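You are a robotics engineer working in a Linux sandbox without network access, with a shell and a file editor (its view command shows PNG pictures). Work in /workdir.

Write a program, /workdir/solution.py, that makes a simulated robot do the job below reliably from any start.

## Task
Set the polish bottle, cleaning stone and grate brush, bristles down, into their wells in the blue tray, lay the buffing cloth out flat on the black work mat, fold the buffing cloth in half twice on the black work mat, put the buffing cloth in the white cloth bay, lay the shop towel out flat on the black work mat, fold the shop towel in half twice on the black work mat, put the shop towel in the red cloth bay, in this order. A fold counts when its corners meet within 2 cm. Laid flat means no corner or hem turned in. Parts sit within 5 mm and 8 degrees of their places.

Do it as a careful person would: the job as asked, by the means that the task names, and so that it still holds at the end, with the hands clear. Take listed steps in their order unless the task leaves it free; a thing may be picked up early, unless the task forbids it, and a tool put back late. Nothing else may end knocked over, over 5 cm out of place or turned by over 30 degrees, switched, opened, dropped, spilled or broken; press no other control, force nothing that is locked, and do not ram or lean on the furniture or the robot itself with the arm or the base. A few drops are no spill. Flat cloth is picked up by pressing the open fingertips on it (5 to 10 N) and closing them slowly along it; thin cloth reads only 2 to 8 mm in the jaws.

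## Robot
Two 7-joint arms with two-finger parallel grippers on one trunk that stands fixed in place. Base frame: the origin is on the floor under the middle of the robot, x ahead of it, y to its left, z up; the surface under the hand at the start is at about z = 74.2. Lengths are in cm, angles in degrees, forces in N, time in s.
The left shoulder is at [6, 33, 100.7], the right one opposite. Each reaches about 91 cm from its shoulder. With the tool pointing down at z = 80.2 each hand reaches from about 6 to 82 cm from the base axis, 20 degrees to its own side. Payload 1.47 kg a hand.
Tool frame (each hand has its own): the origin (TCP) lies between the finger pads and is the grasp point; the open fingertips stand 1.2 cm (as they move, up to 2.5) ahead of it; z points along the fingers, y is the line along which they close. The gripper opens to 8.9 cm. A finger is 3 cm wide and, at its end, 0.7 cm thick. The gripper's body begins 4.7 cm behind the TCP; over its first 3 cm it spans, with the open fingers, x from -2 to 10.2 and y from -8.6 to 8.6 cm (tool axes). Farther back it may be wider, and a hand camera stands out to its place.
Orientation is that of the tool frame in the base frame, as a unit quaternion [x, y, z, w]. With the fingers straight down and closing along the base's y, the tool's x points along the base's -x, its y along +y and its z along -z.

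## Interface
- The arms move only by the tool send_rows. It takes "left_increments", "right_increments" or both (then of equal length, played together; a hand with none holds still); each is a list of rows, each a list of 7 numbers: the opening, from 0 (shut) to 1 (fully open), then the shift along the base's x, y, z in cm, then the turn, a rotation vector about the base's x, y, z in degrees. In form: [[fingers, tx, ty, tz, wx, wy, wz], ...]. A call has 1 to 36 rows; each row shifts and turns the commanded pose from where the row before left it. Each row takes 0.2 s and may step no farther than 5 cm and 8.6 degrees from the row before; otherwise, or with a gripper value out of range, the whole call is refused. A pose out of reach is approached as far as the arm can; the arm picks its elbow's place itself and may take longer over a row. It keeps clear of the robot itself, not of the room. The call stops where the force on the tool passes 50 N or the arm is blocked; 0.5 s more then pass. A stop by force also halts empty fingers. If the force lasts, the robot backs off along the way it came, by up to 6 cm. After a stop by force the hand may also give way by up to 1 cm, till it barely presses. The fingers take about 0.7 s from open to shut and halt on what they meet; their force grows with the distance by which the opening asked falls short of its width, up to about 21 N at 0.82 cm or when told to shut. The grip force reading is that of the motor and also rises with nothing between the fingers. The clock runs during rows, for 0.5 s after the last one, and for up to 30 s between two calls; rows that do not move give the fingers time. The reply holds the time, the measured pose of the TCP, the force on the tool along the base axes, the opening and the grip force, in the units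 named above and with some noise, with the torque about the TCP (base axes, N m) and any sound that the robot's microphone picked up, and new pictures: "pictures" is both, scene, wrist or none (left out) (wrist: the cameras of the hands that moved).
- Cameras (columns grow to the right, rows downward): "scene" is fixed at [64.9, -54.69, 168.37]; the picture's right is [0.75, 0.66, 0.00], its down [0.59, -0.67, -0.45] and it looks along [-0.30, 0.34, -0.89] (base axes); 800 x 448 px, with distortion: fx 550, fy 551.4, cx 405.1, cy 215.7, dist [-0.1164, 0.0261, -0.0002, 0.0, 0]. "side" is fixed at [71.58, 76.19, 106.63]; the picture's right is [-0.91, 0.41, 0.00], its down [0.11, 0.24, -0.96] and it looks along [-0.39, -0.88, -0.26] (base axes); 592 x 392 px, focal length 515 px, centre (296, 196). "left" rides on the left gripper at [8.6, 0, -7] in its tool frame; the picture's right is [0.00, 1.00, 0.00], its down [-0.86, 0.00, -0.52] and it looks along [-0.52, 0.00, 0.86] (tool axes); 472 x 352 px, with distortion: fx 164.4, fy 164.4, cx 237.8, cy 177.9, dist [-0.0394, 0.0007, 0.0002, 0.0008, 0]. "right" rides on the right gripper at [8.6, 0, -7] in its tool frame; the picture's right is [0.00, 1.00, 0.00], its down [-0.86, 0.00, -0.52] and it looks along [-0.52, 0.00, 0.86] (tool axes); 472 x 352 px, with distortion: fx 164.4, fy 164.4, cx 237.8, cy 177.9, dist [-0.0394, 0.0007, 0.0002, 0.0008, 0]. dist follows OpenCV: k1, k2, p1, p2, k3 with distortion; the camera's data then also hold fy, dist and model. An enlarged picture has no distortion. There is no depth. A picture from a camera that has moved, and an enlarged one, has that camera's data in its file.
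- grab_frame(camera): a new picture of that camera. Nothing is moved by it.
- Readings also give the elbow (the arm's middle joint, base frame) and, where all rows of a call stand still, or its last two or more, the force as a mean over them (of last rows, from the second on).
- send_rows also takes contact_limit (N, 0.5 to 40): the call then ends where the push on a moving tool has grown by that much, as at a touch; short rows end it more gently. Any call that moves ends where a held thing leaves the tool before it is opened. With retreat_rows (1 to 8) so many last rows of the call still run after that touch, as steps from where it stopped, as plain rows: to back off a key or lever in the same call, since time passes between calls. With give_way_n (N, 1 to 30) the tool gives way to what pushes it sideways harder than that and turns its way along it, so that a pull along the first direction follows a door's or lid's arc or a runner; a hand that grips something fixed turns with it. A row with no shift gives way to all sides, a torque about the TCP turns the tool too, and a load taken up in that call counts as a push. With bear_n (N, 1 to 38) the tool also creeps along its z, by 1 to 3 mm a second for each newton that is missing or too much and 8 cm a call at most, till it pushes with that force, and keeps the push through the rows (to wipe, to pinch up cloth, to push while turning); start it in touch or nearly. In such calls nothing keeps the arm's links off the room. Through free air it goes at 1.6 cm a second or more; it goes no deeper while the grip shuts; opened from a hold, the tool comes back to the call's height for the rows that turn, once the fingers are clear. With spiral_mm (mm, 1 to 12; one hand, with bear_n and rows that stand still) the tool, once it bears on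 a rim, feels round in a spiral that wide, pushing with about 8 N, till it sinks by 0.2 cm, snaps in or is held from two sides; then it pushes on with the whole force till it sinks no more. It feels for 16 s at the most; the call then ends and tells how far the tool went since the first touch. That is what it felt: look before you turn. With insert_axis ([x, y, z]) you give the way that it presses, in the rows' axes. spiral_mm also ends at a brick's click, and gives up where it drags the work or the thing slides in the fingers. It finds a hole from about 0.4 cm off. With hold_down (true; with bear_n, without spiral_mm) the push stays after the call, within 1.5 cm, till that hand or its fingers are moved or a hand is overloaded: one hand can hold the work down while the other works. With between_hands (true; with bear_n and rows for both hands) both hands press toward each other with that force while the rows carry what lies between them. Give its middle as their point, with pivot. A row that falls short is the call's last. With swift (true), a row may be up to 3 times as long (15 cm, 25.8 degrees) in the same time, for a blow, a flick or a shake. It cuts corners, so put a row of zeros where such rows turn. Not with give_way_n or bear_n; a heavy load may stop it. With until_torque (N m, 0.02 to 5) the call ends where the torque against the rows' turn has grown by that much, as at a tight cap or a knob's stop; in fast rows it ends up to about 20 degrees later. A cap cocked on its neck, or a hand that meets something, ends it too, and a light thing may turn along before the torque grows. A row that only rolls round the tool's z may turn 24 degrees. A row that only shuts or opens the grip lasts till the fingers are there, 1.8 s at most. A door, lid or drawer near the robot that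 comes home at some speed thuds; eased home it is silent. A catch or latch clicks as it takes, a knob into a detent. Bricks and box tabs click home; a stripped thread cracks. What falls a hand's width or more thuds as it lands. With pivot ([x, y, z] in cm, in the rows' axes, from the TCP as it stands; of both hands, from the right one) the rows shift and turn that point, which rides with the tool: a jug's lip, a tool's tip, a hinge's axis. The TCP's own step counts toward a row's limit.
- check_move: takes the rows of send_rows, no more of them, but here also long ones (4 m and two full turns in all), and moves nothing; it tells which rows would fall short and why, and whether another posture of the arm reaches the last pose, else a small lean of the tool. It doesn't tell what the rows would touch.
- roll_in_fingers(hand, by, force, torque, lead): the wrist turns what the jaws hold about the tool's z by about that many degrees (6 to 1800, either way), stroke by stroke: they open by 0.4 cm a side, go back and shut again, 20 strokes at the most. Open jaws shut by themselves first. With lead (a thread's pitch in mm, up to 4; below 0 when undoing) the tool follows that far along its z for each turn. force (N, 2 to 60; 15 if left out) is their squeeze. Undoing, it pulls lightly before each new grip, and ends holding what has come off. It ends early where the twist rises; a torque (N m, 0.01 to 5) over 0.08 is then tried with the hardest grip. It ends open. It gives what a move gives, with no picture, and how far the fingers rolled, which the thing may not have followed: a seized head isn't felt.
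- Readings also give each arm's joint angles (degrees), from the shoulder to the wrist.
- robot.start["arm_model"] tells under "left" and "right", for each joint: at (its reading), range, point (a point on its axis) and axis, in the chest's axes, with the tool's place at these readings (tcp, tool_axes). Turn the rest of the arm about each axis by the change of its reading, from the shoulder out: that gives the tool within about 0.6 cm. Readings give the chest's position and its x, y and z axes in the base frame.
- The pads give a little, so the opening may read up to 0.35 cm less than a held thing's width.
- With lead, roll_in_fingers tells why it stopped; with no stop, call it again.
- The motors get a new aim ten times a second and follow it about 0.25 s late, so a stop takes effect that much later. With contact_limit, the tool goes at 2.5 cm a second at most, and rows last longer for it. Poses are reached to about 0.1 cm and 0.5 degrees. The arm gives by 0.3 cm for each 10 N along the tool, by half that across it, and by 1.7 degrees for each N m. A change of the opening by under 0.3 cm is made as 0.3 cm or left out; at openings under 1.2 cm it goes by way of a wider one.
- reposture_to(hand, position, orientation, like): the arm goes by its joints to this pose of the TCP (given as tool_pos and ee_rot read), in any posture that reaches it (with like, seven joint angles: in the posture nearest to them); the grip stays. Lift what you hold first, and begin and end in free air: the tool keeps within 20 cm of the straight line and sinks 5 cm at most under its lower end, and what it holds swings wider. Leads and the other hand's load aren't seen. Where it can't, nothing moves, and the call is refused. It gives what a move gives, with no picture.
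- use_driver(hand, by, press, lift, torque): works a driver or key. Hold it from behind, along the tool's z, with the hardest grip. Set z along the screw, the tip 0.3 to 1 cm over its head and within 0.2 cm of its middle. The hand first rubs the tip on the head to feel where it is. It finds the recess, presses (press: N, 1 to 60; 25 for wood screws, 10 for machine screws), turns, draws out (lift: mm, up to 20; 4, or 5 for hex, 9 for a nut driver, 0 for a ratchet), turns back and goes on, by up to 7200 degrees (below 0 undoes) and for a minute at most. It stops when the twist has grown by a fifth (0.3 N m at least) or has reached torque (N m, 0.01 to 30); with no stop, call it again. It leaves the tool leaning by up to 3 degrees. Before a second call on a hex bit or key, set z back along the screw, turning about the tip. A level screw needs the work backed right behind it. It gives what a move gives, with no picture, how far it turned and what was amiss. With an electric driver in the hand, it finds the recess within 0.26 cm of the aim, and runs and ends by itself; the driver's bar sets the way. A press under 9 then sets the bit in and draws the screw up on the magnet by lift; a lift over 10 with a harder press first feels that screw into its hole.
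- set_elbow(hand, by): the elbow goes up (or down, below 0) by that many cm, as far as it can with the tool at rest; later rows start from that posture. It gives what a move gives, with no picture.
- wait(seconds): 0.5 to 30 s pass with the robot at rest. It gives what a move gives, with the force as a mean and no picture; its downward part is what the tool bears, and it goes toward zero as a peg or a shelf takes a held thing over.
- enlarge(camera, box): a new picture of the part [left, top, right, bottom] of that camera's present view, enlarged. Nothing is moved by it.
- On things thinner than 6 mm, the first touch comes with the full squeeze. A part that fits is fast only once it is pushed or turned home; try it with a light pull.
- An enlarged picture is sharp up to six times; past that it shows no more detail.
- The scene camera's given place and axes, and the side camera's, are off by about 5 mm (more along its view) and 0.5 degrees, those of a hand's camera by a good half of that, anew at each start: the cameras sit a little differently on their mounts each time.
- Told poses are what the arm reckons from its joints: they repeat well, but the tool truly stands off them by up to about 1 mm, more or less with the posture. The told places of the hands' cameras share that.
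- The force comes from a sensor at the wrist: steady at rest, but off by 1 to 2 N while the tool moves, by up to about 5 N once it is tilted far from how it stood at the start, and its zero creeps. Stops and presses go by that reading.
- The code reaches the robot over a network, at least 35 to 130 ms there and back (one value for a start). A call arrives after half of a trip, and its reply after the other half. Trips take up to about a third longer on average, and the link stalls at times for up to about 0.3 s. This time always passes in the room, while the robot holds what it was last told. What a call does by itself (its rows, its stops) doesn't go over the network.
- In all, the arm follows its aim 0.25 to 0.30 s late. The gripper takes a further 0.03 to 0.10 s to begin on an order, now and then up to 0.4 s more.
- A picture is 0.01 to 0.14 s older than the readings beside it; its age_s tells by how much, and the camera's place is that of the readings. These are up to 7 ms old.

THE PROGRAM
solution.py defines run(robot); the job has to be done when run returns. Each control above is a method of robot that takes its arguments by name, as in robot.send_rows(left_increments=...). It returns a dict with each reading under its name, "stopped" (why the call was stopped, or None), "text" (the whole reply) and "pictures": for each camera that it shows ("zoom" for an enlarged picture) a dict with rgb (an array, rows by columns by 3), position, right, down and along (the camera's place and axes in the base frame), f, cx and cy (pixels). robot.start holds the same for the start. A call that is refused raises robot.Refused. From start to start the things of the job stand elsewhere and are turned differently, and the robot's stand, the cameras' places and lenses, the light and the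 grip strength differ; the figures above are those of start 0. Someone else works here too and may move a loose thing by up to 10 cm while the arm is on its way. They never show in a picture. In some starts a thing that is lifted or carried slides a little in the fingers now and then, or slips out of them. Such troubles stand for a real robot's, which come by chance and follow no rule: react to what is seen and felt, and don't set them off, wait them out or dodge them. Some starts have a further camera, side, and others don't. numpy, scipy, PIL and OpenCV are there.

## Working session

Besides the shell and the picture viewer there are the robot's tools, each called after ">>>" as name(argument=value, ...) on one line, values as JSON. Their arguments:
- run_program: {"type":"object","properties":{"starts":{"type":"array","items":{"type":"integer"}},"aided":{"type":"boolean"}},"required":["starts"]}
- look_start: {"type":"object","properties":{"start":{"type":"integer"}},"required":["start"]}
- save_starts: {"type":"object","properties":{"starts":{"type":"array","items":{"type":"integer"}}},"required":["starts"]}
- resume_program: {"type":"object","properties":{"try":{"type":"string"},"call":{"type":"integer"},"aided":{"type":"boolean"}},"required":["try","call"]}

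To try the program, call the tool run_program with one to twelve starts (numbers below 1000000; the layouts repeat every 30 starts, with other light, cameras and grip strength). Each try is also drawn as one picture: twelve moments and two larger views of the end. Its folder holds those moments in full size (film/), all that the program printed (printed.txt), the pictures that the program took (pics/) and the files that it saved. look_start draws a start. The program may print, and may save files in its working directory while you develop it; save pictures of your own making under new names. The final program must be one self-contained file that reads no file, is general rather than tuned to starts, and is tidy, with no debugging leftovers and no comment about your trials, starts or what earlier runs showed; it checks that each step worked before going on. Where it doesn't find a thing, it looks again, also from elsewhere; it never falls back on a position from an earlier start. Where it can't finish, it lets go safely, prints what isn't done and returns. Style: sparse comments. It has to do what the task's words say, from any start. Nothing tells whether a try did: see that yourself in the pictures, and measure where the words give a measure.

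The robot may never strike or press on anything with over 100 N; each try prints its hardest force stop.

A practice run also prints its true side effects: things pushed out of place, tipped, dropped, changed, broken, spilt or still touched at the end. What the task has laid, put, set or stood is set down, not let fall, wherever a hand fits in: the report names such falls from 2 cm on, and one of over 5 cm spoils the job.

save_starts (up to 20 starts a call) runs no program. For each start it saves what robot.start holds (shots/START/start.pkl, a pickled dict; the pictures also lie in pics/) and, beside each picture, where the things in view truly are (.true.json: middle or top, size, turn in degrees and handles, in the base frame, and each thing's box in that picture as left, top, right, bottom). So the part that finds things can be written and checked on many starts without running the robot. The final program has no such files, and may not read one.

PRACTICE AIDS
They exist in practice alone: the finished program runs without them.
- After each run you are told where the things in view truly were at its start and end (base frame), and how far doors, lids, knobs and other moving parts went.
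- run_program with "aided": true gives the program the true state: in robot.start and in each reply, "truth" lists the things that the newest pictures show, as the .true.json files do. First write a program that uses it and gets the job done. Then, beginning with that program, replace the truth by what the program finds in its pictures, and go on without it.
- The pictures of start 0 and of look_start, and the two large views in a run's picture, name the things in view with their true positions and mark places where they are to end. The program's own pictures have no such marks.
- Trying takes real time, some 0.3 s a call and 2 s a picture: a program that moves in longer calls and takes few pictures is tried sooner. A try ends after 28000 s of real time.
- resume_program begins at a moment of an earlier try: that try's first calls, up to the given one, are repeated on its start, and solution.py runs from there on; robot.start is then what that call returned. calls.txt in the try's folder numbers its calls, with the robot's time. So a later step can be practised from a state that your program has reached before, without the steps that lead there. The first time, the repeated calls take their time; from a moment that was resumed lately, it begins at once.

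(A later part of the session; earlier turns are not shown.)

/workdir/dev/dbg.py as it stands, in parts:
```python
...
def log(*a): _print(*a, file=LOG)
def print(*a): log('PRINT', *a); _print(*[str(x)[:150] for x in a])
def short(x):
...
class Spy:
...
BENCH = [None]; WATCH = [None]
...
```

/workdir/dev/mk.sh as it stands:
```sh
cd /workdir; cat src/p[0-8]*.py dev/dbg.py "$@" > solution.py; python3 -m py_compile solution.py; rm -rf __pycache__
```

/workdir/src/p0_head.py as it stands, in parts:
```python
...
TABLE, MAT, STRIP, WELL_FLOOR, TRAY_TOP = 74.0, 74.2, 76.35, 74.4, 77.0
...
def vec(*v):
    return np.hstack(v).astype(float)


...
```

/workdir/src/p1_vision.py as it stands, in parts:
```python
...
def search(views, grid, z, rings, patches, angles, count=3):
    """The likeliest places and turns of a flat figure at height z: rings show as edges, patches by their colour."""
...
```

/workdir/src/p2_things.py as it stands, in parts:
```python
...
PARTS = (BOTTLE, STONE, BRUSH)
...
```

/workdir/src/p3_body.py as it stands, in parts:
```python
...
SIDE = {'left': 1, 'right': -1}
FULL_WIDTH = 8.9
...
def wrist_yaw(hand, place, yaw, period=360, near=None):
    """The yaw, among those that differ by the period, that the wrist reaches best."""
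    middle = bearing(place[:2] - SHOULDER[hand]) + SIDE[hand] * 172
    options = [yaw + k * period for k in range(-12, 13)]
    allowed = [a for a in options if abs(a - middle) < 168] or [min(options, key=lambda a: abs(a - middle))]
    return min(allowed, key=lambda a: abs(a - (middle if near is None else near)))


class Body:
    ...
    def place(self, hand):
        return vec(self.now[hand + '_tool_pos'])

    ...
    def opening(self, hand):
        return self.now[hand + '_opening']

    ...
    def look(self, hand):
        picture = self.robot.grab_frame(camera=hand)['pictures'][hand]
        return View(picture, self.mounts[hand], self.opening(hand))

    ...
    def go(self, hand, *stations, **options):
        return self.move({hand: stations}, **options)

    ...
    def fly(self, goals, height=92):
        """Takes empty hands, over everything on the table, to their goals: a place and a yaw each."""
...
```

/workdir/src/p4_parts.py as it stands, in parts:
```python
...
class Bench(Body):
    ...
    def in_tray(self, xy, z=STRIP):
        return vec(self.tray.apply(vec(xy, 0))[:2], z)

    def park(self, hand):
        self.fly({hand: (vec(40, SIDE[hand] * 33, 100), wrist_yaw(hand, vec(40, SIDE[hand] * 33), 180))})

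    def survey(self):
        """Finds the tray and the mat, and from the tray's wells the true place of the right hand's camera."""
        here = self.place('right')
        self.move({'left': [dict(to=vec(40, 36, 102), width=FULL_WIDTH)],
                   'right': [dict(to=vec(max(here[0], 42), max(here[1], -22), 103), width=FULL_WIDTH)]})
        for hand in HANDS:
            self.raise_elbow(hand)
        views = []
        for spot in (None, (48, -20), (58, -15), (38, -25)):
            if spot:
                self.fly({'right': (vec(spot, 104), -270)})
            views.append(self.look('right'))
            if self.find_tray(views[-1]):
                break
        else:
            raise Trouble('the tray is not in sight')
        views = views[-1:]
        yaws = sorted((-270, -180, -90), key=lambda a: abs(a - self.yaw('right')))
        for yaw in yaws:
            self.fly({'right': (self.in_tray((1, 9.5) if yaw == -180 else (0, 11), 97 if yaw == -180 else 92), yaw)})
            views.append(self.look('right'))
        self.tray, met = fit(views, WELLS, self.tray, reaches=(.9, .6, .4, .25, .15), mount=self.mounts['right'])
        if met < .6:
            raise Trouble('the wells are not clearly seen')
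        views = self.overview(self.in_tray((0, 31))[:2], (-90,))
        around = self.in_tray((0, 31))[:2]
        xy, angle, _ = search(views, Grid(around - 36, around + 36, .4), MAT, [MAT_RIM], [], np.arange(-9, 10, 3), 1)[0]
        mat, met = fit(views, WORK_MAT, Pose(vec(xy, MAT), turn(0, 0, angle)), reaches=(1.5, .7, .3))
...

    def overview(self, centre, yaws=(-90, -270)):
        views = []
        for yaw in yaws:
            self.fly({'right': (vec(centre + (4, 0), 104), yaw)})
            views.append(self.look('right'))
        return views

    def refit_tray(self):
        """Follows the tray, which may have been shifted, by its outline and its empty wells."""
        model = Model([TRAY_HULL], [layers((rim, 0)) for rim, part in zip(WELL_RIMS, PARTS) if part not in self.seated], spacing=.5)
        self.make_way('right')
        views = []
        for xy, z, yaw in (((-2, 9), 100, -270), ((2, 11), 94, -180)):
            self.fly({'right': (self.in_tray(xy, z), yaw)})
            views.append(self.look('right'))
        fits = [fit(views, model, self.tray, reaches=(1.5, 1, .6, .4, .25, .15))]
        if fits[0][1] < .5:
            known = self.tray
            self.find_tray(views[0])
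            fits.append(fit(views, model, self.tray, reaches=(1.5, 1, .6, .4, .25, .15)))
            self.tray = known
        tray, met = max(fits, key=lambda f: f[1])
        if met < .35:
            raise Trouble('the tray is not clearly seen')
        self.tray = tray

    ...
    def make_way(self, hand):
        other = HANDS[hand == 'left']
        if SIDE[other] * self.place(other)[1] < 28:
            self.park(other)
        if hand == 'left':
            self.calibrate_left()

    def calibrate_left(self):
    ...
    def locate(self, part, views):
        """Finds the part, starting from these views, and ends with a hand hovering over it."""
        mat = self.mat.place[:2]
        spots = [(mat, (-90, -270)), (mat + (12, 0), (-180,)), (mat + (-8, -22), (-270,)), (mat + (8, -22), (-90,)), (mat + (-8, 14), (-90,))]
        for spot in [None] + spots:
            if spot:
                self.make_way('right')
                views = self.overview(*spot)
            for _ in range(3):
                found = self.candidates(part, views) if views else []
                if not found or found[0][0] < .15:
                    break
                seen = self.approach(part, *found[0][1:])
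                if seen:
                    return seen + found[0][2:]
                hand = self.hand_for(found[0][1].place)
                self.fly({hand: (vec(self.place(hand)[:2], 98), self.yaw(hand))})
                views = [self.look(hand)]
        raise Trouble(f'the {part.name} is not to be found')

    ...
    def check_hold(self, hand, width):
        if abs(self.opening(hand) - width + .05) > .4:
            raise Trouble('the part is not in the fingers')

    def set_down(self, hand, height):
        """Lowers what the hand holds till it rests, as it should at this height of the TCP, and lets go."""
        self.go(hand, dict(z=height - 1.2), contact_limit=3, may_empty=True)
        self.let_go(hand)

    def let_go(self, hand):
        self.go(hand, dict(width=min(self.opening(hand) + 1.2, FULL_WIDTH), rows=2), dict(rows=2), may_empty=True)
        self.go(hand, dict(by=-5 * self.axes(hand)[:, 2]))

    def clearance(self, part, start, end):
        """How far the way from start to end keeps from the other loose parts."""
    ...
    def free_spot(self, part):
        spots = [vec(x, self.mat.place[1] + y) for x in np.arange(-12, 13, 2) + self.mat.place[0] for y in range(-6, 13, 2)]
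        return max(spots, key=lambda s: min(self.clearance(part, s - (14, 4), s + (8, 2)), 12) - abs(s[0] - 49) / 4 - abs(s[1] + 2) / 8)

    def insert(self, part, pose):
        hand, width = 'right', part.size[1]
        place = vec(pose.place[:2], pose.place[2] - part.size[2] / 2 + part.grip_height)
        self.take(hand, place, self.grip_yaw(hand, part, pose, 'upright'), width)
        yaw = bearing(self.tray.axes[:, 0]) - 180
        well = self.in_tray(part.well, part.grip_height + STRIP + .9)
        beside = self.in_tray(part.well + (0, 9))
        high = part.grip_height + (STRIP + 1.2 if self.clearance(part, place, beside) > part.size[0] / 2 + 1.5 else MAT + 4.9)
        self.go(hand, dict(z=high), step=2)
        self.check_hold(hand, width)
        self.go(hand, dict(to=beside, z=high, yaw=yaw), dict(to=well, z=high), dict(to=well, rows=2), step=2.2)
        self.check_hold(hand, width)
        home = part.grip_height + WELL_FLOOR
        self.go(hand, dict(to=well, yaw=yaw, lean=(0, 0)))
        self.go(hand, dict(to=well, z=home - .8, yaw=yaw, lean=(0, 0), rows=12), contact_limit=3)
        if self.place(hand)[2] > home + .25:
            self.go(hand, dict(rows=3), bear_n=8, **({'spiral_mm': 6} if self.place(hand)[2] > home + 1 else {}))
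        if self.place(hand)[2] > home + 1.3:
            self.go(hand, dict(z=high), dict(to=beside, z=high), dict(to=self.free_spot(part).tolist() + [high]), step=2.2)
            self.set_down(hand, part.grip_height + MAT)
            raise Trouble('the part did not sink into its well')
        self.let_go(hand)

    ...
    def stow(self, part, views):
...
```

>>> run_program(starts=[2,9,13], aided=true)

```text
start 2: the program ran to its end; ended at 198 s after 91 calls; force stops 0; side effects: none; picture: runs/050_start2/film.png
truly, at the start (base frame, cm): polish bottle middle [43.4, 13.4, 80.1], turned 151.0 degrees; cleaning stone middle [55.3, 2.2, 76.3], turned -63.0 degrees; grate brush middle [44.3, -4.5, 76.1], turned -144.0 degrees; buffing cloth middle [35.1, 41.8, 74.6], its own corners [[25.0, 55.5, 74.1], [25.4, 29.5, 74.1], [44.5, 28.0, 74.1], [45.3, 54.0, 74.1]], 62% lying open; black work mat top [45.6, 3.9, 74.2], turned -90.0 degrees; white cloth bay top [36.6, -30.3, 74.3], turned -90.0 degrees; shop towel middle [65.0, 41.6, 74.8], its own corners [[55.4, 53.5, 74.1], [55.0, 27.3, 74.2], [76.9, 30.8, 74.1], [73.5, 56.4, 74.1]], 61% lying open; red cloth bay top [54.6, -30.3, 74.3], turned -90.0 degrees; care kit tray middle [45.6, -27.1, 75.5], turned -90.0 degrees
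truly, at the end (base frame, cm): polish bottle middle [44.5, 27.0, 75.9], turned 49.0 degrees; cleaning stone middle [55.3, 2.2, 76.3], turned -63.0 degrees; grate brush middle [44.3, -4.5, 76.1], turned -144.0 degrees; buffing cloth middle [35.1, 41.8, 74.6], its own corners [[25.0, 55.5, 74.1], [25.4, 29.5, 74.1], [44.5, 28.0, 74.0], [45.3, 54.0, 74.1]], 62% lying open; black work mat top [45.6, 3.9, 74.2], turned -90.0 degrees; white cloth bay top [36.6, -30.3, 74.3], turned -90.0 degrees; shop towel middle [65.0, 41.6, 74.8], its own corners [[55.4, 53.5, 74.1], [55.0, 27.3, 74.2], [76.9, 30.8, 74.1], [73.5, 56.4, 74.1]], 61% lying open; red cloth bay top [54.6, -30.3, 74.3], turned -90.0 degrees; care kit tray middle [45.6, -27.1, 75.5], turned -90.0 degrees
polish bottle: the polish bottle is not to be found
polish bottle: the polish bottle is not to be found
polish bottle: stopped in row 12 (right hand): the arm was blocked (forearm on something outside); the commanded pose is now the measured one
polish bottle: a hand fell short of its place
p)
<run_path>.Trouble: stopped in row 21 (right hand): the arm was blocked (forearm on something outside); the commanded pose is now the measured one

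start 9: the program ran to its end; ended at 475 s after 254 calls; force stops 0; side effects: none; picture: runs/050_start9/film.png
truly, at the start (base frame, cm): polish bottle middle [46.0, 8.9, 80.1], turned 34.0 degrees; cleaning stone middle [59.8, 9.8, 76.3], turned 100.0 degrees; grate brush middle [42.6, -1.7, 76.1], turned 109.0 degrees; buffing cloth middle [35.0, 39.1, 74.6], its own corners [[24.5, 52.5, 74.1], [26.0, 26.3, 74.1], [44.7, 25.4, 74.1], [44.8, 51.5, 74.1]], 62% lying open; black work mat top [45.6, 3.9, 74.2], turned -90.0 degrees; white cloth bay top [36.6, -30.3, 74.3], turned -90.0 degrees; shop towel middle [61.6, 38.3, 74.8], its own corners [[51.3, 49.6, 74.1], [52.5, 23.3, 74.2], [74.0, 28.2, 74.1], [69.1, 53.6, 74.1]], 60% lying open; red cloth bay top [54.6, -30.3, 74.3], turned -90.0 degrees; care kit tray middle [45.6, -27.1, 75.5], turned -90.0 degrees
truly, at the end (base frame, cm): polish bottle middle [32.4, 9.5, 76.1], turned 145.0 degrees; cleaning stone middle [59.8, 9.8, 76.3], turned 100.0 degrees; grate brush middle [42.6, -1.7, 76.1], turned 109.0 degrees; buffing cloth middle [35.0, 39.1, 74.6], its own corners [[24.5, 52.5, 74.1], [26.0, 26.3, 74.1], [44.7, 25.4, 74.1], [44.8, 51.5, 74.1]], 62% lying open; black work mat top [45.6, 3.9, 74.2], turned -90.0 degrees; white cloth bay top [36.6, -30.3, 74.3], turned -90.0 degrees; shop towel middle [61.6, 38.3, 74.8], its own corners [[51.3, 49.6, 74.1], [52.5, 23.3, 74.2], [74.0, 28.2, 74.1], [69.1, 53.6, 74.1]], 60% lying open; red cloth bay top [54.6, -30.3, 74.3], turned -90.0 degrees; care kit tray middle [45.6, -27.1, 75.5], turned -90.0 degrees
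topple a hand fell short of its place
While backing off: a hand fell short of its place
While backing off: a hand fell short of its place
polish bottle: the polish bottle is not to be found
polish bottle: stopped in row 23 (right hand): the held thing left the tool; the commanded pose is now the measured one
polish bottle: the polish bottle is not to be found
polish bottle: the polish bottle is not to be found
polish bottle: the polish bottle is not to be found
polish bottle: the polish bottle is not to be found
polish bottle: stopped in row 12 (right hand): the arm was blocked (forearm on something outside); the commanded pose is now the measured one
polish bottle: the polish bottle is not to be found
polish bottle: the polish bottle is not to be found
polish bottle: a hand fell short of its place
op)
<run_path>.Trouble: stopped in row 6 (right hand): the arm was blocked (forearm on something outside); the commanded pose is now the measured one

start 13: the program ran to its end; ended at 618 s after 329 calls; force stops 0; side effects: none; picture: runs/050_start13/film.png
truly, at the start (base frame, cm): polish bottle middle [55.4, -18.4, 80.1], turned -158.0 degrees; cleaning stone middle [53.7, -7.3, 76.3], turned 176.0 degrees; grate brush middle [38.1, -16.9, 76.1], turned 15.0 degrees; buffing cloth middle [39.8, 24.3, 74.6], its own corners [[29.1, 37.5, 74.1], [30.9, 11.4, 74.1], [49.6, 10.7, 74.1], [49.6, 36.8, 74.1]], 62% lying open; black work mat top [50.6, -11.1, 74.2], turned -90.0 degrees; white cloth bay top [41.6, -45.3, 74.3], turned -90.0 degrees; shop towel middle [65.2, 25.6, 74.8], its own corners [[56.7, 38.3, 74.1], [54.0, 12.2, 74.1], [76.0, 13.8, 74.1], [75.0, 39.5, 74.1]], 61% lying open; red cloth bay top [59.6, -45.3, 74.3], turned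 -90.0 degrees; care kit tray middle [50.6, -42.1, 75.5], turned -90.0 degrees
truly, at the end (base frame, cm): polish bottle middle [21.2, -5.0, 6.4], turned -105.0 degrees; cleaning stone middle [53.7, -7.3, 76.3], turned 176.0 degrees; grate brush middle [38.1, -16.9, 76.1], turned 15.0 degrees; buffing cloth middle [39.8, 24.3, 74.6], its own corners [[29.1, 37.5, 74.1], [30.9, 11.4, 74.1], [49.6, 10.7, 74.1], [49.6, 36.8, 74.1]], 62% lying open; black work mat top [50.6, -11.1, 74.2], turned -90.0 degrees; white cloth bay top [41.6, -45.3, 74.3], turned -90.0 degrees; shop towel middle [65.2, 25.6, 74.8], its own corners [[56.7, 38.3, 74.1], [54.0, 12.2, 74.1], [76.0, 13.8, 74.1], [75.0, 39.5, 74.1]], 61% lying open; red cloth bay top [59.6, -45.3, 74.3], turned -90.0 degrees; care kit tray middle [50.6, -42.1, 75.5], turned -90.0 degrees
polish bottle: the polish bottle is not to be found
polish bottle: the polish bottle is not to be found
polish bottle: the polish bottle is not to be found
polish bottle: the polish bottle is not to be found
polish bottle: the polish bottle is not to be found
polish bottle: the polish bottle is not to be found
polish bottle: the polish bottle is not to be found
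polish bottle: the polish bottle is not to be found
polish bottle: the polish bottle is not to be found
polish bottle: the polish bottle is not to be found
polish bottle: the polish bottle is not to be found
polish bottle: the polish bottle is not to be found
le "solution.py", line 804, in stow
    raise Trouble(f'the {part.name} is not in its well')
<run_path>.Trouble: the polish bottle is not in its well
```

```bash
cd /workdir && grep -v "^ -> fit" runs/050_start9/log.txt | cut -c1-190 | sed -n 28,130p
```

```text
      true [46.0, 8.9, 80.1] yaw 34.0 tilt 0
 -> approach (right <[45.84  8.94 80.15] 5>)
 -> locate (right <[45.84  8.94 80.15] 5> upright)
   #13 t28.5 send  r [45.79  9.01 88.51] F[-0.4, 0.3, 0.3] op 6.03 gf 0.0 ey -21 j7 49 
   #14 t31.9 send {'contact_limit': 6} r [45.9   8.88 81.48] F[-0.3, 0.2, 0.2] op 6.03 gf 0.2 ey -20 j7 50 
   #15 t34.1 send  r [45.88  8.9  81.49] F[-0.2, 0.5, 0.4] op 3.8 gf 27.7 ey -20 j7 50 
free_spot (polish bottle)
 -> free_spot [35.46 11.9 ]
   #16 t37.9 send  r [31.43 14.93 86.55] F[-0.4, 0.4, -1.1] op 3.8 gf 27.8 ey -17 j7 36  right hand out of reach, approached as far as the arm can: row 16 (row 16: the arm would meet the oth
   #17 t38.7 send {'contact_limit': 2} r [31.49 14.85 86.18] F[-0.3, 0.3, -1.0] op 3.8 gf 27.5 ey -17 j7 37  right hand out of reach, approached as far as the arm can: row 1 (row 1: the arm 
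PRINT topple a hand fell short of its place
back_off ()
   #18 t39.5 send {'contact_limit': 3} r [31.48 14.87 86.19] F[-0.4, 0.3, -1.0] op 3.8 gf 27.6 ey -17 j7 37  right hand out of reach, approached as far as the arm can: row 1 (row 1: the arm 
PRINT While backing off: a hand fell short of its place
   #19 t40.2 send {'contact_limit': 3} r [31.48 14.86 86.18] F[-0.1, 0.4, -1.2] op 3.8 gf 27.5 ey -17 j7 37  right hand out of reach, approached as far as the arm can: row 1 (row 1: the arm 
PRINT While backing off: a hand fell short of its place
   #20 look right
      true [32.2, 14.6, 85.0] yaw 90.0 tilt 32
stow (polish bottle ())
locate (polish bottle ())
candidates (polish bottle ())
 -> candidates ((0.08 <[34.68  4.93 76.1 ] 51> end) (0.07 <[32.31  7.31 76.1 ] 61> end) (0.06 <[58.04 -6.34 76.1 ] -87> end) (0.04 <[41.84  9.65 80.15] -0> upright) (0.03 <[42.68  7.71 80.15
   #21 t44.6 send  r [ 49.52   3.95 103.94] F[-0.5, 0.2, -0.7] op 3.8 gf 28.0 ey -25 j7 -46 
   #22 look right
      true [49.6, 4.0, 102.6] yaw 124.0 tilt 0
   #23 t49.6 send  r [ 49.5    3.98 103.94] F[-0.3, 0.2, -1.0] op 3.8 gf 26.8 ey -24 j7 130 
   #24 look right
      true [49.5, 3.9, 102.6] yaw -56.0 tilt 1
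candidates (polish bottle ( ))
 -> candidates ((0.14 <[ 50.59 -18.23  76.1 ] -123> end) (0.12 <[ 47.88 -18.33  76.1 ] -71> end) (0.11 <[ 45.46 -19.65  76.1 ] -46> end) (0.07 <[53.18 25.2  80.15] 5> upright) (0.07 <[ 45.65
   #25 t54.4 send  r [ 61.52   3.8  104.01] F[-0.1, 0.4, -0.8] op 3.8 gf 27.4 ey -19 j7 35 
   #26 look right
      true [61.7, 3.8, 102.6] yaw 34.0 tilt 2
candidates (polish bottle ())
 -> candidates ((0.14 <[ 54.97 -11.27  80.15] 0> upright) (0.13 <[ 63.86 -26.55  80.15] 7> upright) (0.12 <[39.96  3.15 76.1 ] -180> end) (0.11 <[39.94  5.57 76.1 ] 13> end) (0.08 <[38.2   8
   #27 t59.1 send  r [ 41.41 -18.02 103.96] F[0.0, 0.3, -1.3] op 3.8 gf 27.2 ey -35 j7 113 
   #28 look right
      true [41.4, -18.1, 102.6] yaw -56.0 tilt 1
candidates (polish bottle ())
 -> candidates ((0.12 <[ 60.29 -10.34  76.1 ] -90> end) (0.11 <[38.98  4.97 76.1 ] -51> end) (0.11 <[ 55.2  -19.93  80.15] 1> upright) (0.11 <[43.22  5.21 76.1 ] -102> end) (0.08 <[ 46.67 -1
   #29 t65.8 send  r [ 57.48 -18.01 104.03] F[-0.5, 0.5, -1.0] op 3.8 gf 27.4 ey -30 j7 -75 
   #30 look right
      true [57.5, -17.9, 102.7] yaw 124.0 tilt 0
candidates (polish bottle ())
 -> candidates ((0.13 <[ 39.37 -15.18  80.15] -6> upright) (0.13 <[ 61.28 -10.38  76.1 ] -93> end) (0.13 <[ 44.03 -15.24  80.15] -4> upright) (0.09 <[ 51.4  -15.22  80.15] -7> upright) (0.09
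   #31 t69.8 send  r [ 41.53  17.9  104.05] F[0.0, -0.6, -1.2] op 3.8 gf 27.4 ey -17 j7 -33 
   #32 look right
      true [41.6, 18.0, 102.7] yaw 124.0 tilt 0
candidates (polish bottle ())
 -> candidates ((0.11 <[42.65 -4.25 76.1 ] 86> end) (0.10 <[38.8  -4.71 76.1 ] -113> end) (0.08 <[37.63 -3.03 80.15] 0> upright) (0.07 <[44.95 -5.03 76.1 ] 73> end) (0.07 <[38.83 -0.39 80.15
PRINT polish bottle: the polish bottle is not to be found
back_off ()
   #33 t73.1 send {'contact_limit': 3} r [ 41.53  17.81 102.  ] F[-0.4, -0.5, -0.3] op 3.8 gf 27.4 ey -18 j7 -33 1 (right hand): the force on the tool changed by as much as 
   #34 t74.7 send  r [ 41.49  17.9  102.1 ] F[-0.5, -0.7, 1.6] op 4.99 gf 0.1 ey -18 j7 -33  heard: thud
   #35 t75.7 send  r [ 41.48  17.86 107.  ] F[-0.2, 0.8, -1.0] op 4.99 gf 0.1 ey -17 j7 -33 
   #36 t77.2 send  r [ 41.48  17.82 107.05] F[-0.7, 0.3, 0.1] op 8.89 gf 0.0 ey -16 j7 -33 
refit_tray ()
   #37 t82.2 send  r [ 43.43 -18.    99.95] F[-0.3, 0.6, 0.5] op 8.89 gf 0.0 ey -35 j7 114 
   #38 look right
      true [44.6, 25.3, 76.0] yaw 157.0 tilt 91
   #39 t85.1 send  r [ 47.56 -15.97  94.04] F[-0.3, 0.6, 0.2] op 8.89 gf 0.1 ey -32 j7 23 
   #40 look right
      true [44.6, 25.3, 76.0] yaw 157.0 tilt 91
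   #41 look right
      true [44.6, 25.3, 76.0] yaw 157.0 tilt 91
locate (polish bottle ())
candidates (polish bottle ())
 -> candidates ((0.15 <[ 41.97 -16.75  80.15] 9> upright) (0.11 <[ 25.74 -16.53  76.1 ] 13> end) (0.11 <[ 25.69 -18.55  76.1 ] 8> end) (0.10 <[ 46.12 -16.64  80.15] 2> upright) (0.09 <[ 61. 
approach (polish bottle <[ 41.97 -16.75  80.15] 9> upright)
   #42 t87.5 send  r [ 41.92 -16.81  92.17] F[-0.7, 0.4, 0.4] op 8.89 gf 0.1 ey -35 j7 27 
   #43 look right
      true [44.6, 25.3, 76.0] yaw 157.0 tilt 91
   #44 t88.6 send  r [ 41.87 -16.8   97.95] F[-0.5, 0.3, 0.2] op 8.89 gf 0.0 ey -36 j7 28 
   #45 look right
      true [44.6, 25.3, 76.0] yaw 157.0 tilt 91
candidates (polish bottle ())
 -> candidates ((0.10 <[ 43.55 -25.15  76.1 ] -88> end) (0.09 <[ 43.53 -33.8   76.1 ] 80> end) (0.09 <[ 38.6  -17.23  80.15] 8> upright) (0.07 <[ 43.06 -17.25  80.15] 7> upright) (0.06 <[ 39
   #46 t93.2 send  r [ 49.55   3.91 103.98] F[-0.6, 0.2, -0.2] op 8.89 gf 0.2 ey -23 j7 -51 
   #47 look right
      true [44.6, 25.3, 76.0] yaw 157.0 tilt 91
   #48 t98.2 send  r [ 49.56   3.87 103.99] F[-0.5, 0.4, 0.3] op 8.89 gf 0.1 ey -21 j7 124 
   #49 look right
      true [44.6, 25.3, 76.0] yaw 157.0 tilt 91
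candidates (polish bottle ( ))
 -> candidates ((0.13 <[ 45.4  -24.43  80.15] 6> upright) (0.10 <[ 36.18 -25.19  76.1 ] 91> end) (0.10 <[ 38.07 -25.95  76.1 ] -87> end) (0.09 <[ 44.59 -33.69  76.1 ] -96> end) (0.08 <[ 47.7
   #50 t102.9 send  r [ 61.4    3.91 104.06] F[-0.5, 0.4, 0.5] op 8.89 gf 0.0 ey -18 j7 30 
   #51 look right
      true [44.6, 25.3, 76.0] yaw 157.0 tilt 91
candidates (polish bottle ())
 -> candidates ((0.14 <[ 54.91 -11.31  80.15] 16> upright) (0.11 <[ 63.87 -26.61  80.15] 2> upright) (0.10 <[61.82 -9.5  76.1 ] -95> end) (0.08 <[ 63.01 -11.28  80.15] 8> upright) (0.07 <[42
   #52 t107.6 send  r [ 41.45 -18.08 103.92] F[-0.4, 0.4, -0.3] op 8.89 gf 0.1 ey -39 j7 121 
   #53 t108.6 set_ {'hand': 'right', 'by': 15} r [ 41.47 -18.07 103.96] F[0.0, 0.5, -0.2] op 8.89 gf 0.0 ey -39 j7 121  right hand out of reach, approached as far as the arm can: row 1
   #54 look right
      true [44.6, 25.3, 76.0] yaw 157.0 tilt 91
candidates (polish bottle ())
 -> candidates ((0.13 <[ 60.26 -10.32  76.1 ] 92> end) (0.12 <[ 43.96 -25.23  76.1 ] 94> end) (0.11 <[ 55.3  -19.9   80.15] 3> upright) (0.08 <[40.15 -9.88 76.1 ] 100> end) (0.08 <[ 43.2  -1
   #55 t115.3 send  r [ 57.61 -18.04 103.95] F[-0.3, -0.1, -0.1] op 8.89 gf 0.0 ey -26 j7 -80 
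   #56 look right
      true [44.6, 25.3, 76.0] yaw 157.0 tilt 91
candidates (polish bottle ())
 -> candidates ((0.14 <[ 44.11 -15.34  80.15] 4> upright) (0.13 <[ 39.44 -15.14  80.15] 2> upright) (0.12 <[ 61.28 -10.07  76.1 ] -102> end) (0.09 <[ 51.51 -15.24  80.15] 3> upright) (0.09 <
   #57 t120.1 send  r [ 41.51  17.73 104.12] F[-0.2, 0.5, -0.2] op 8.89 gf 0.1 ey -15 j7 -42 
   #58 look right
```

```bash
cd /workdir && for s in 2 9; do grep -v "^ -> fit" runs/050_start$s/log.txt | grep -B9 -m1 "arm was blocked" | cut -c1-200; echo; done; grep -v "^ -> fit" runs/050_start13/log.txt | cut -c1-190 | sed -n 30,48p
```

```text
   #69 look right
      true [44.5, 27.0, 75.9] yaw 49.0 tilt 90
candidates (polish bottle ( ))
 -> candidates ((0.09 <[ 45.45 -24.44  80.15] 11> upright) (0.09 <[ 38.04 -25.12  76.1 ] 99> end) (0.09 <[ 43.68 -25.13  76.1 ] -88> end) (0.08 <[ 58.58 -24.56  80.15] -3> upright) (0.08 <[ 44.65 -33.
   #70 t153.0 send  r [ 61.54   3.91 104.03] F[-0.5, 0.1, 0.3] op 8.87 gf 0.0 ey -17 j7 26 
   #71 look right
      true [44.5, 27.0, 75.9] yaw 49.0 tilt 90
candidates (polish bottle ())
 -> candidates ((0.13 <[ 54.94 -11.57  80.15] 22> upright) (0.11 <[61.9  -9.88 76.1 ] 51> end) (0.09 <[49.61 -9.88 76.1 ] -121> end) (0.08 <[ 63.88 -27.25  80.15] 2> upright) (0.08 <[ 63.41 -11.64  80
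   #72 t158.3 send  r [ 42.06 -17.56 104.02] F[0.0, -0.3, -0.1] op 8.87 gf 0.1 ey -44 j7 129 12 (right hand): the arm was blocked (forearm on something o the right forearm leant on something, up to 45

   #194 look right
      true [32.4, 9.5, 76.1] yaw 145.0 tilt 90
candidates (polish bottle ( ))
 -> candidates ((0.11 <[ 45.39 -24.47  80.15] 3> upright) (0.09 <[ 37.98 -25.25  76.1 ] 131> end) (0.08 <[ 36.19 -25.2   76.1 ] 92> end) (0.08 <[ 36.53 -33.14  76.1 ] -81> end) (0.07 <[ 47.75 -24.46  
   #195 t364.8 send  r [ 61.4    3.9  104.03] F[0.0, -0.2, -0.3] op 8.89 gf 0.1 ey -17 j7 26 
   #196 look right
      true [32.4, 9.5, 76.1] yaw 145.0 tilt 90
candidates (polish bottle ())
 -> candidates ((0.13 <[ 54.98 -11.19  80.15] 12> upright) (0.11 <[61.85 -9.48 76.1 ] -84> end) (0.08 <[ 50.94 -11.4   80.15] 11> upright) (0.08 <[ 63.27 -11.29  80.15] -7> upright) (0.07 <[42.17 -9.4
   #197 t369.9 send  r [ 41.75 -17.66 103.99] F[-0.3, -0.1, -0.3] op 8.89 gf 0.0 ey -44 j7 130 12 (right hand): the arm was blocked (forearm on something o the right forearm leant on something, up to 

      true [55.4, -18.4, 80.1] yaw -158.0 tilt 0
 -> approach (right <[ 55.31 -18.5   80.15] 3>)
 -> locate (right <[ 55.31 -18.5   80.15] 3> upright)
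   #15 t32.5 send  r [ 55.36 -18.53  88.53] F[0.3, -0.4, 0.1] op 6.04 gf 0.1 ey -27 j7 11 
   #16 t36.1 send {'contact_limit': 6} r [ 55.28 -18.5   81.47] F[-0.1, 0.0, 0.4] op 6.01 gf 0.0 ey -25 j7 8 
   #17 t38.3 send  r [ 55.27 -18.48  81.48] F[-0.1, -0.1, 0.2] op 3.76 gf 26.0 ey -25 j7 8 
free_spot (polish bottle)
 -> free_spot [38.7   0.76]
   #18 t44.1 send  r [34.67  3.7  86.48] F[-0.1, -1.1, -1.9] op 3.76 gf 25.4 ey -19 j7 46 
   #19 t47.6 send {'contact_limit': 2} r [34.67  3.79 80.05] F[-0.3, -1.4, -0.2] op 3.76 gf 25.4 ey -16 j7 53 2 (right hand): the force on the tool changed by as much as 
   #20 t51.8 send  r [34.55  3.77 96.03] F[-0.4, 0.3, 0.2] op 7.95 gf 0.0 ey -29 j7 -8  heard: thud
back_off ()
   #21 t53.2 send  r [34.66  3.73 96.02] F[0.2, 0.0, 0.1] op 8.88 gf 0.0 ey -29 j7 -8 
   #22 look right
      true [21.2, -5.0, 6.4] yaw -105.0 tilt 90
stow (polish bottle ())
locate (polish bottle ())
candidates (polish bottle ())
 -> candidates ((0.08 <[ 64.29 -22.8   76.1 ] 92> end) (0.05 <[ 55.86 -13.95  80.15] -12> upright) (0.03 <[ 62.29 -23.24  76.1 ] 108> end) (0.03 <[ 67.26 -23.29  76.1 ] -100> end) (0.01 <[ 5
```

```bash
cd /workdir && python3 - <<'E'
p = open('src/p4_parts.py').read()
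p = p.replace("""        self.fly({hand: (vec(40, SIDE[hand] * 33, 100), wrist_yaw(hand, vec(40, SIDE[hand] * 33), 180))})
""", """        place = vec(42, 38, 98) if hand == 'left' else vec(58, self.tray.place[1] + 3, 94)
        self.fly({hand: (place, SIDE[hand] * 180)})
""")
p = p.replace("if SIDE[other] * self.place(other)[1] < 28:", "if SIDE[other] * (self.place(other)[1] - (34 if other == 'left' else self.tray.place[1] + 6)) < 0:")
p = p.replace("'right': [dict(to=vec(max(here[0], 42), max(here[1], -22), 103), width=FULL_WIDTH)]})", "'right': [dict(to=vec(max(here[0], 46), max(here[1], -20), 102), width=FULL_WIDTH)]})")
p = p.replace("for spot in (None, (48, -20), (58, -15), (38, -25)):", "for spot in (None, (52, -18), (60, -12), (48, -24)):")
p = p.replace("self.fly({'right': (vec(spot, 104), -270)})", "self.fly({'right': (vec(spot, 102), -90)})")
p = p.replace("yaws = sorted((-270, -180, -90), key", "yaws = sorted((-255, -180, -90), key")
p = p.replace("self.in_tray((1, 9.5) if yaw == -180 else (0, 11), 97 if yaw == -180 else 92)", "self.in_tray((3, 9.5) if yaw == -180 else (2, 11), 96 if yaw == -180 else 92)")
p = p.replace("for xy, z, yaw in (((-2, 9), 100, -270), ((2, 11), 94, -180)):", "for xy, z, yaw in (((4, 6), 96, -90), ((4, 11), 94, -180)):")
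p = p.replace("""    def overview(self, centre, yaws=(-90, -270)):
        views = []
        for yaw in yaws:
            self.fly({'right': (vec(centre + (4, 0), 104), yaw)})
""", """    def overview(self, centre, yaws, height=103):
        views = []
        for yaw in yaws:
            self.fly({'right': (vec(max(centre[0] + 4, 47), centre[1], height), yaw)})
""")
p = p.replace("spots = [(mat, (-90, -270)), (mat + (12, 0), (-180,)), (mat + (-8, -22), (-270,)), (mat + (8, -22), (-90,)), (mat + (-8, 14), (-90,))]",
 "spots = [(mat, (-90, -230)), (mat + (12, 0), (-180,)), (mat + (0, -22), (-180, -90), 96), (mat + (0, 14), (-90,))]")
p = p.replace("""        self.go(hand, dict(z=height - 1.2), contact_limit=3, may_empty=True)
        self.let_go(hand)
""", """        for limit in (3, 4, 6):
            self.go(hand, dict(z=height - 1.2), contact_limit=limit, may_empty=True)
            if self.place(hand)[2] < height + 1 or self.opening(hand) < 1.5:
                break
        self.let_go(hand)
""")
p = p.replace("""        spots = [vec(x, self.mat.place[1] + y) for x in np.arange(-12, 13, 2) + self.mat.place[0] for y in range(-6, 13, 2)]
        return max(spots, key=lambda s: min(self.clearance(part, s - (14, 4), s + (8, 2)), 12) - abs(s[0] - 49) / 4 - abs(s[1] + 2) / 8)
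""", """        spots = [vec(x, self.mat.place[1] + y) for x in np.arange(44, min(self.mat.place[0] + 13, 59), 2) for y in range(-6, 11, 2)]
        return max(spots, key=lambda s: min(self.clearance(part, s - (12, 4), s + (7, 2)), 9) - abs(s[0] - 49) / 4 - abs(s[1] + 2) / 8)
""")
p = p.replace("""        high = part.grip_height + (STRIP + 1.2 if self.clearance(part, place, beside) > part.size[0] / 2 + 1.5 else MAT + 4.9)
        self.go(hand, dict(z=high), step=2)
        self.check_hold(hand, width)
        self.go(hand, dict(to=beside, z=high, yaw=yaw), dict(to=well, z=high), dict(to=well, rows=2), step=2.2)
""", """        is_clear = self.clearance(part, place, beside) > part.size[0] / 2 + 1.5
        high = max(part.grip_height + MAT + (1.5 if is_clear else 4.9), place[2] + 1)
        self.go(hand, dict(z=high), step=2)
        self.check_hold(hand, width)
        self.go(hand, dict(to=beside, z=high, yaw=yaw), dict(z=max(high, well[2] + .3)), dict(to=well, z=max(high, well[2] + .3)), dict(to=well, rows=2), step=2.2)
""")
p = p.replace("""            self.go(hand, dict(z=high), dict(to=beside, z=high), dict(to=self.free_spot(part).tolist() + [high]), step=2.2)
""", """            high = part.grip_height + MAT + 4.9
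            self.go(hand, dict(z=high), dict(to=beside, z=high), dict(to=vec(self.free_spot(part), high)), step=2.2)
""")
p = p.replace("beside = self.in_tray(part.well + (0, 9))", "beside = self.in_tray(part.well + (0, 7 + part.size[0] / 5))")
open('src/p4_parts.py', 'w').write(p)
E
cat > dev/r1.py <<'E'
def run(robot):
    b = Bench(Spy(robot)); BENCH[0] = b
    try:
        views = b.survey(); log('tray', short(b.tray), 'mat', short(b.mat), b.mounts['right'].offset)
        for part in PARTS: b.stow(part, views)
        b.park('right'); b.calibrate_left(); log(b.mounts['left'].offset)
        b.fly({'left': (vec(b.mat.place[:2] + (-8, 36), 102), 180)}); b.look('left')
        b.fly({'left': (vec(b.mat.place[:2] + (8, 36), 102), 270)}); b.look('left')
    except Exception: print(traceback.format_exc()[-150:]); log(traceback.format_exc())
E
cat > dev/ey.py <<'E'
import sys, re
for d in sys.argv[1:]:
    t = open(d + '/log.txt').read(); m = re.search(r'^tray <\[ *(\S+) +(\S+)', t, re.M)
    if not m: continue
    wall = float(m.group(2)) - 28
    rows = sorted((float(re.search(r' r \[.*? ey (\S+)', l).group(1)) - wall, l) for l in t.split('\n') if re.search(r' r \[.*? ey ', l))
    print(d[5:], 'wall', round(wall), *[f'| {a:.0f} {l.split()[0]} {re.search(r" r (\[.*?\])", l).group(1)} j7 {re.search(r" r .*? j7 (\S+)", l).group(1)}' for a, l in rows[:2]])
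E
sh dev/mk.sh dev/r1.py
```

```text
(no output)
```

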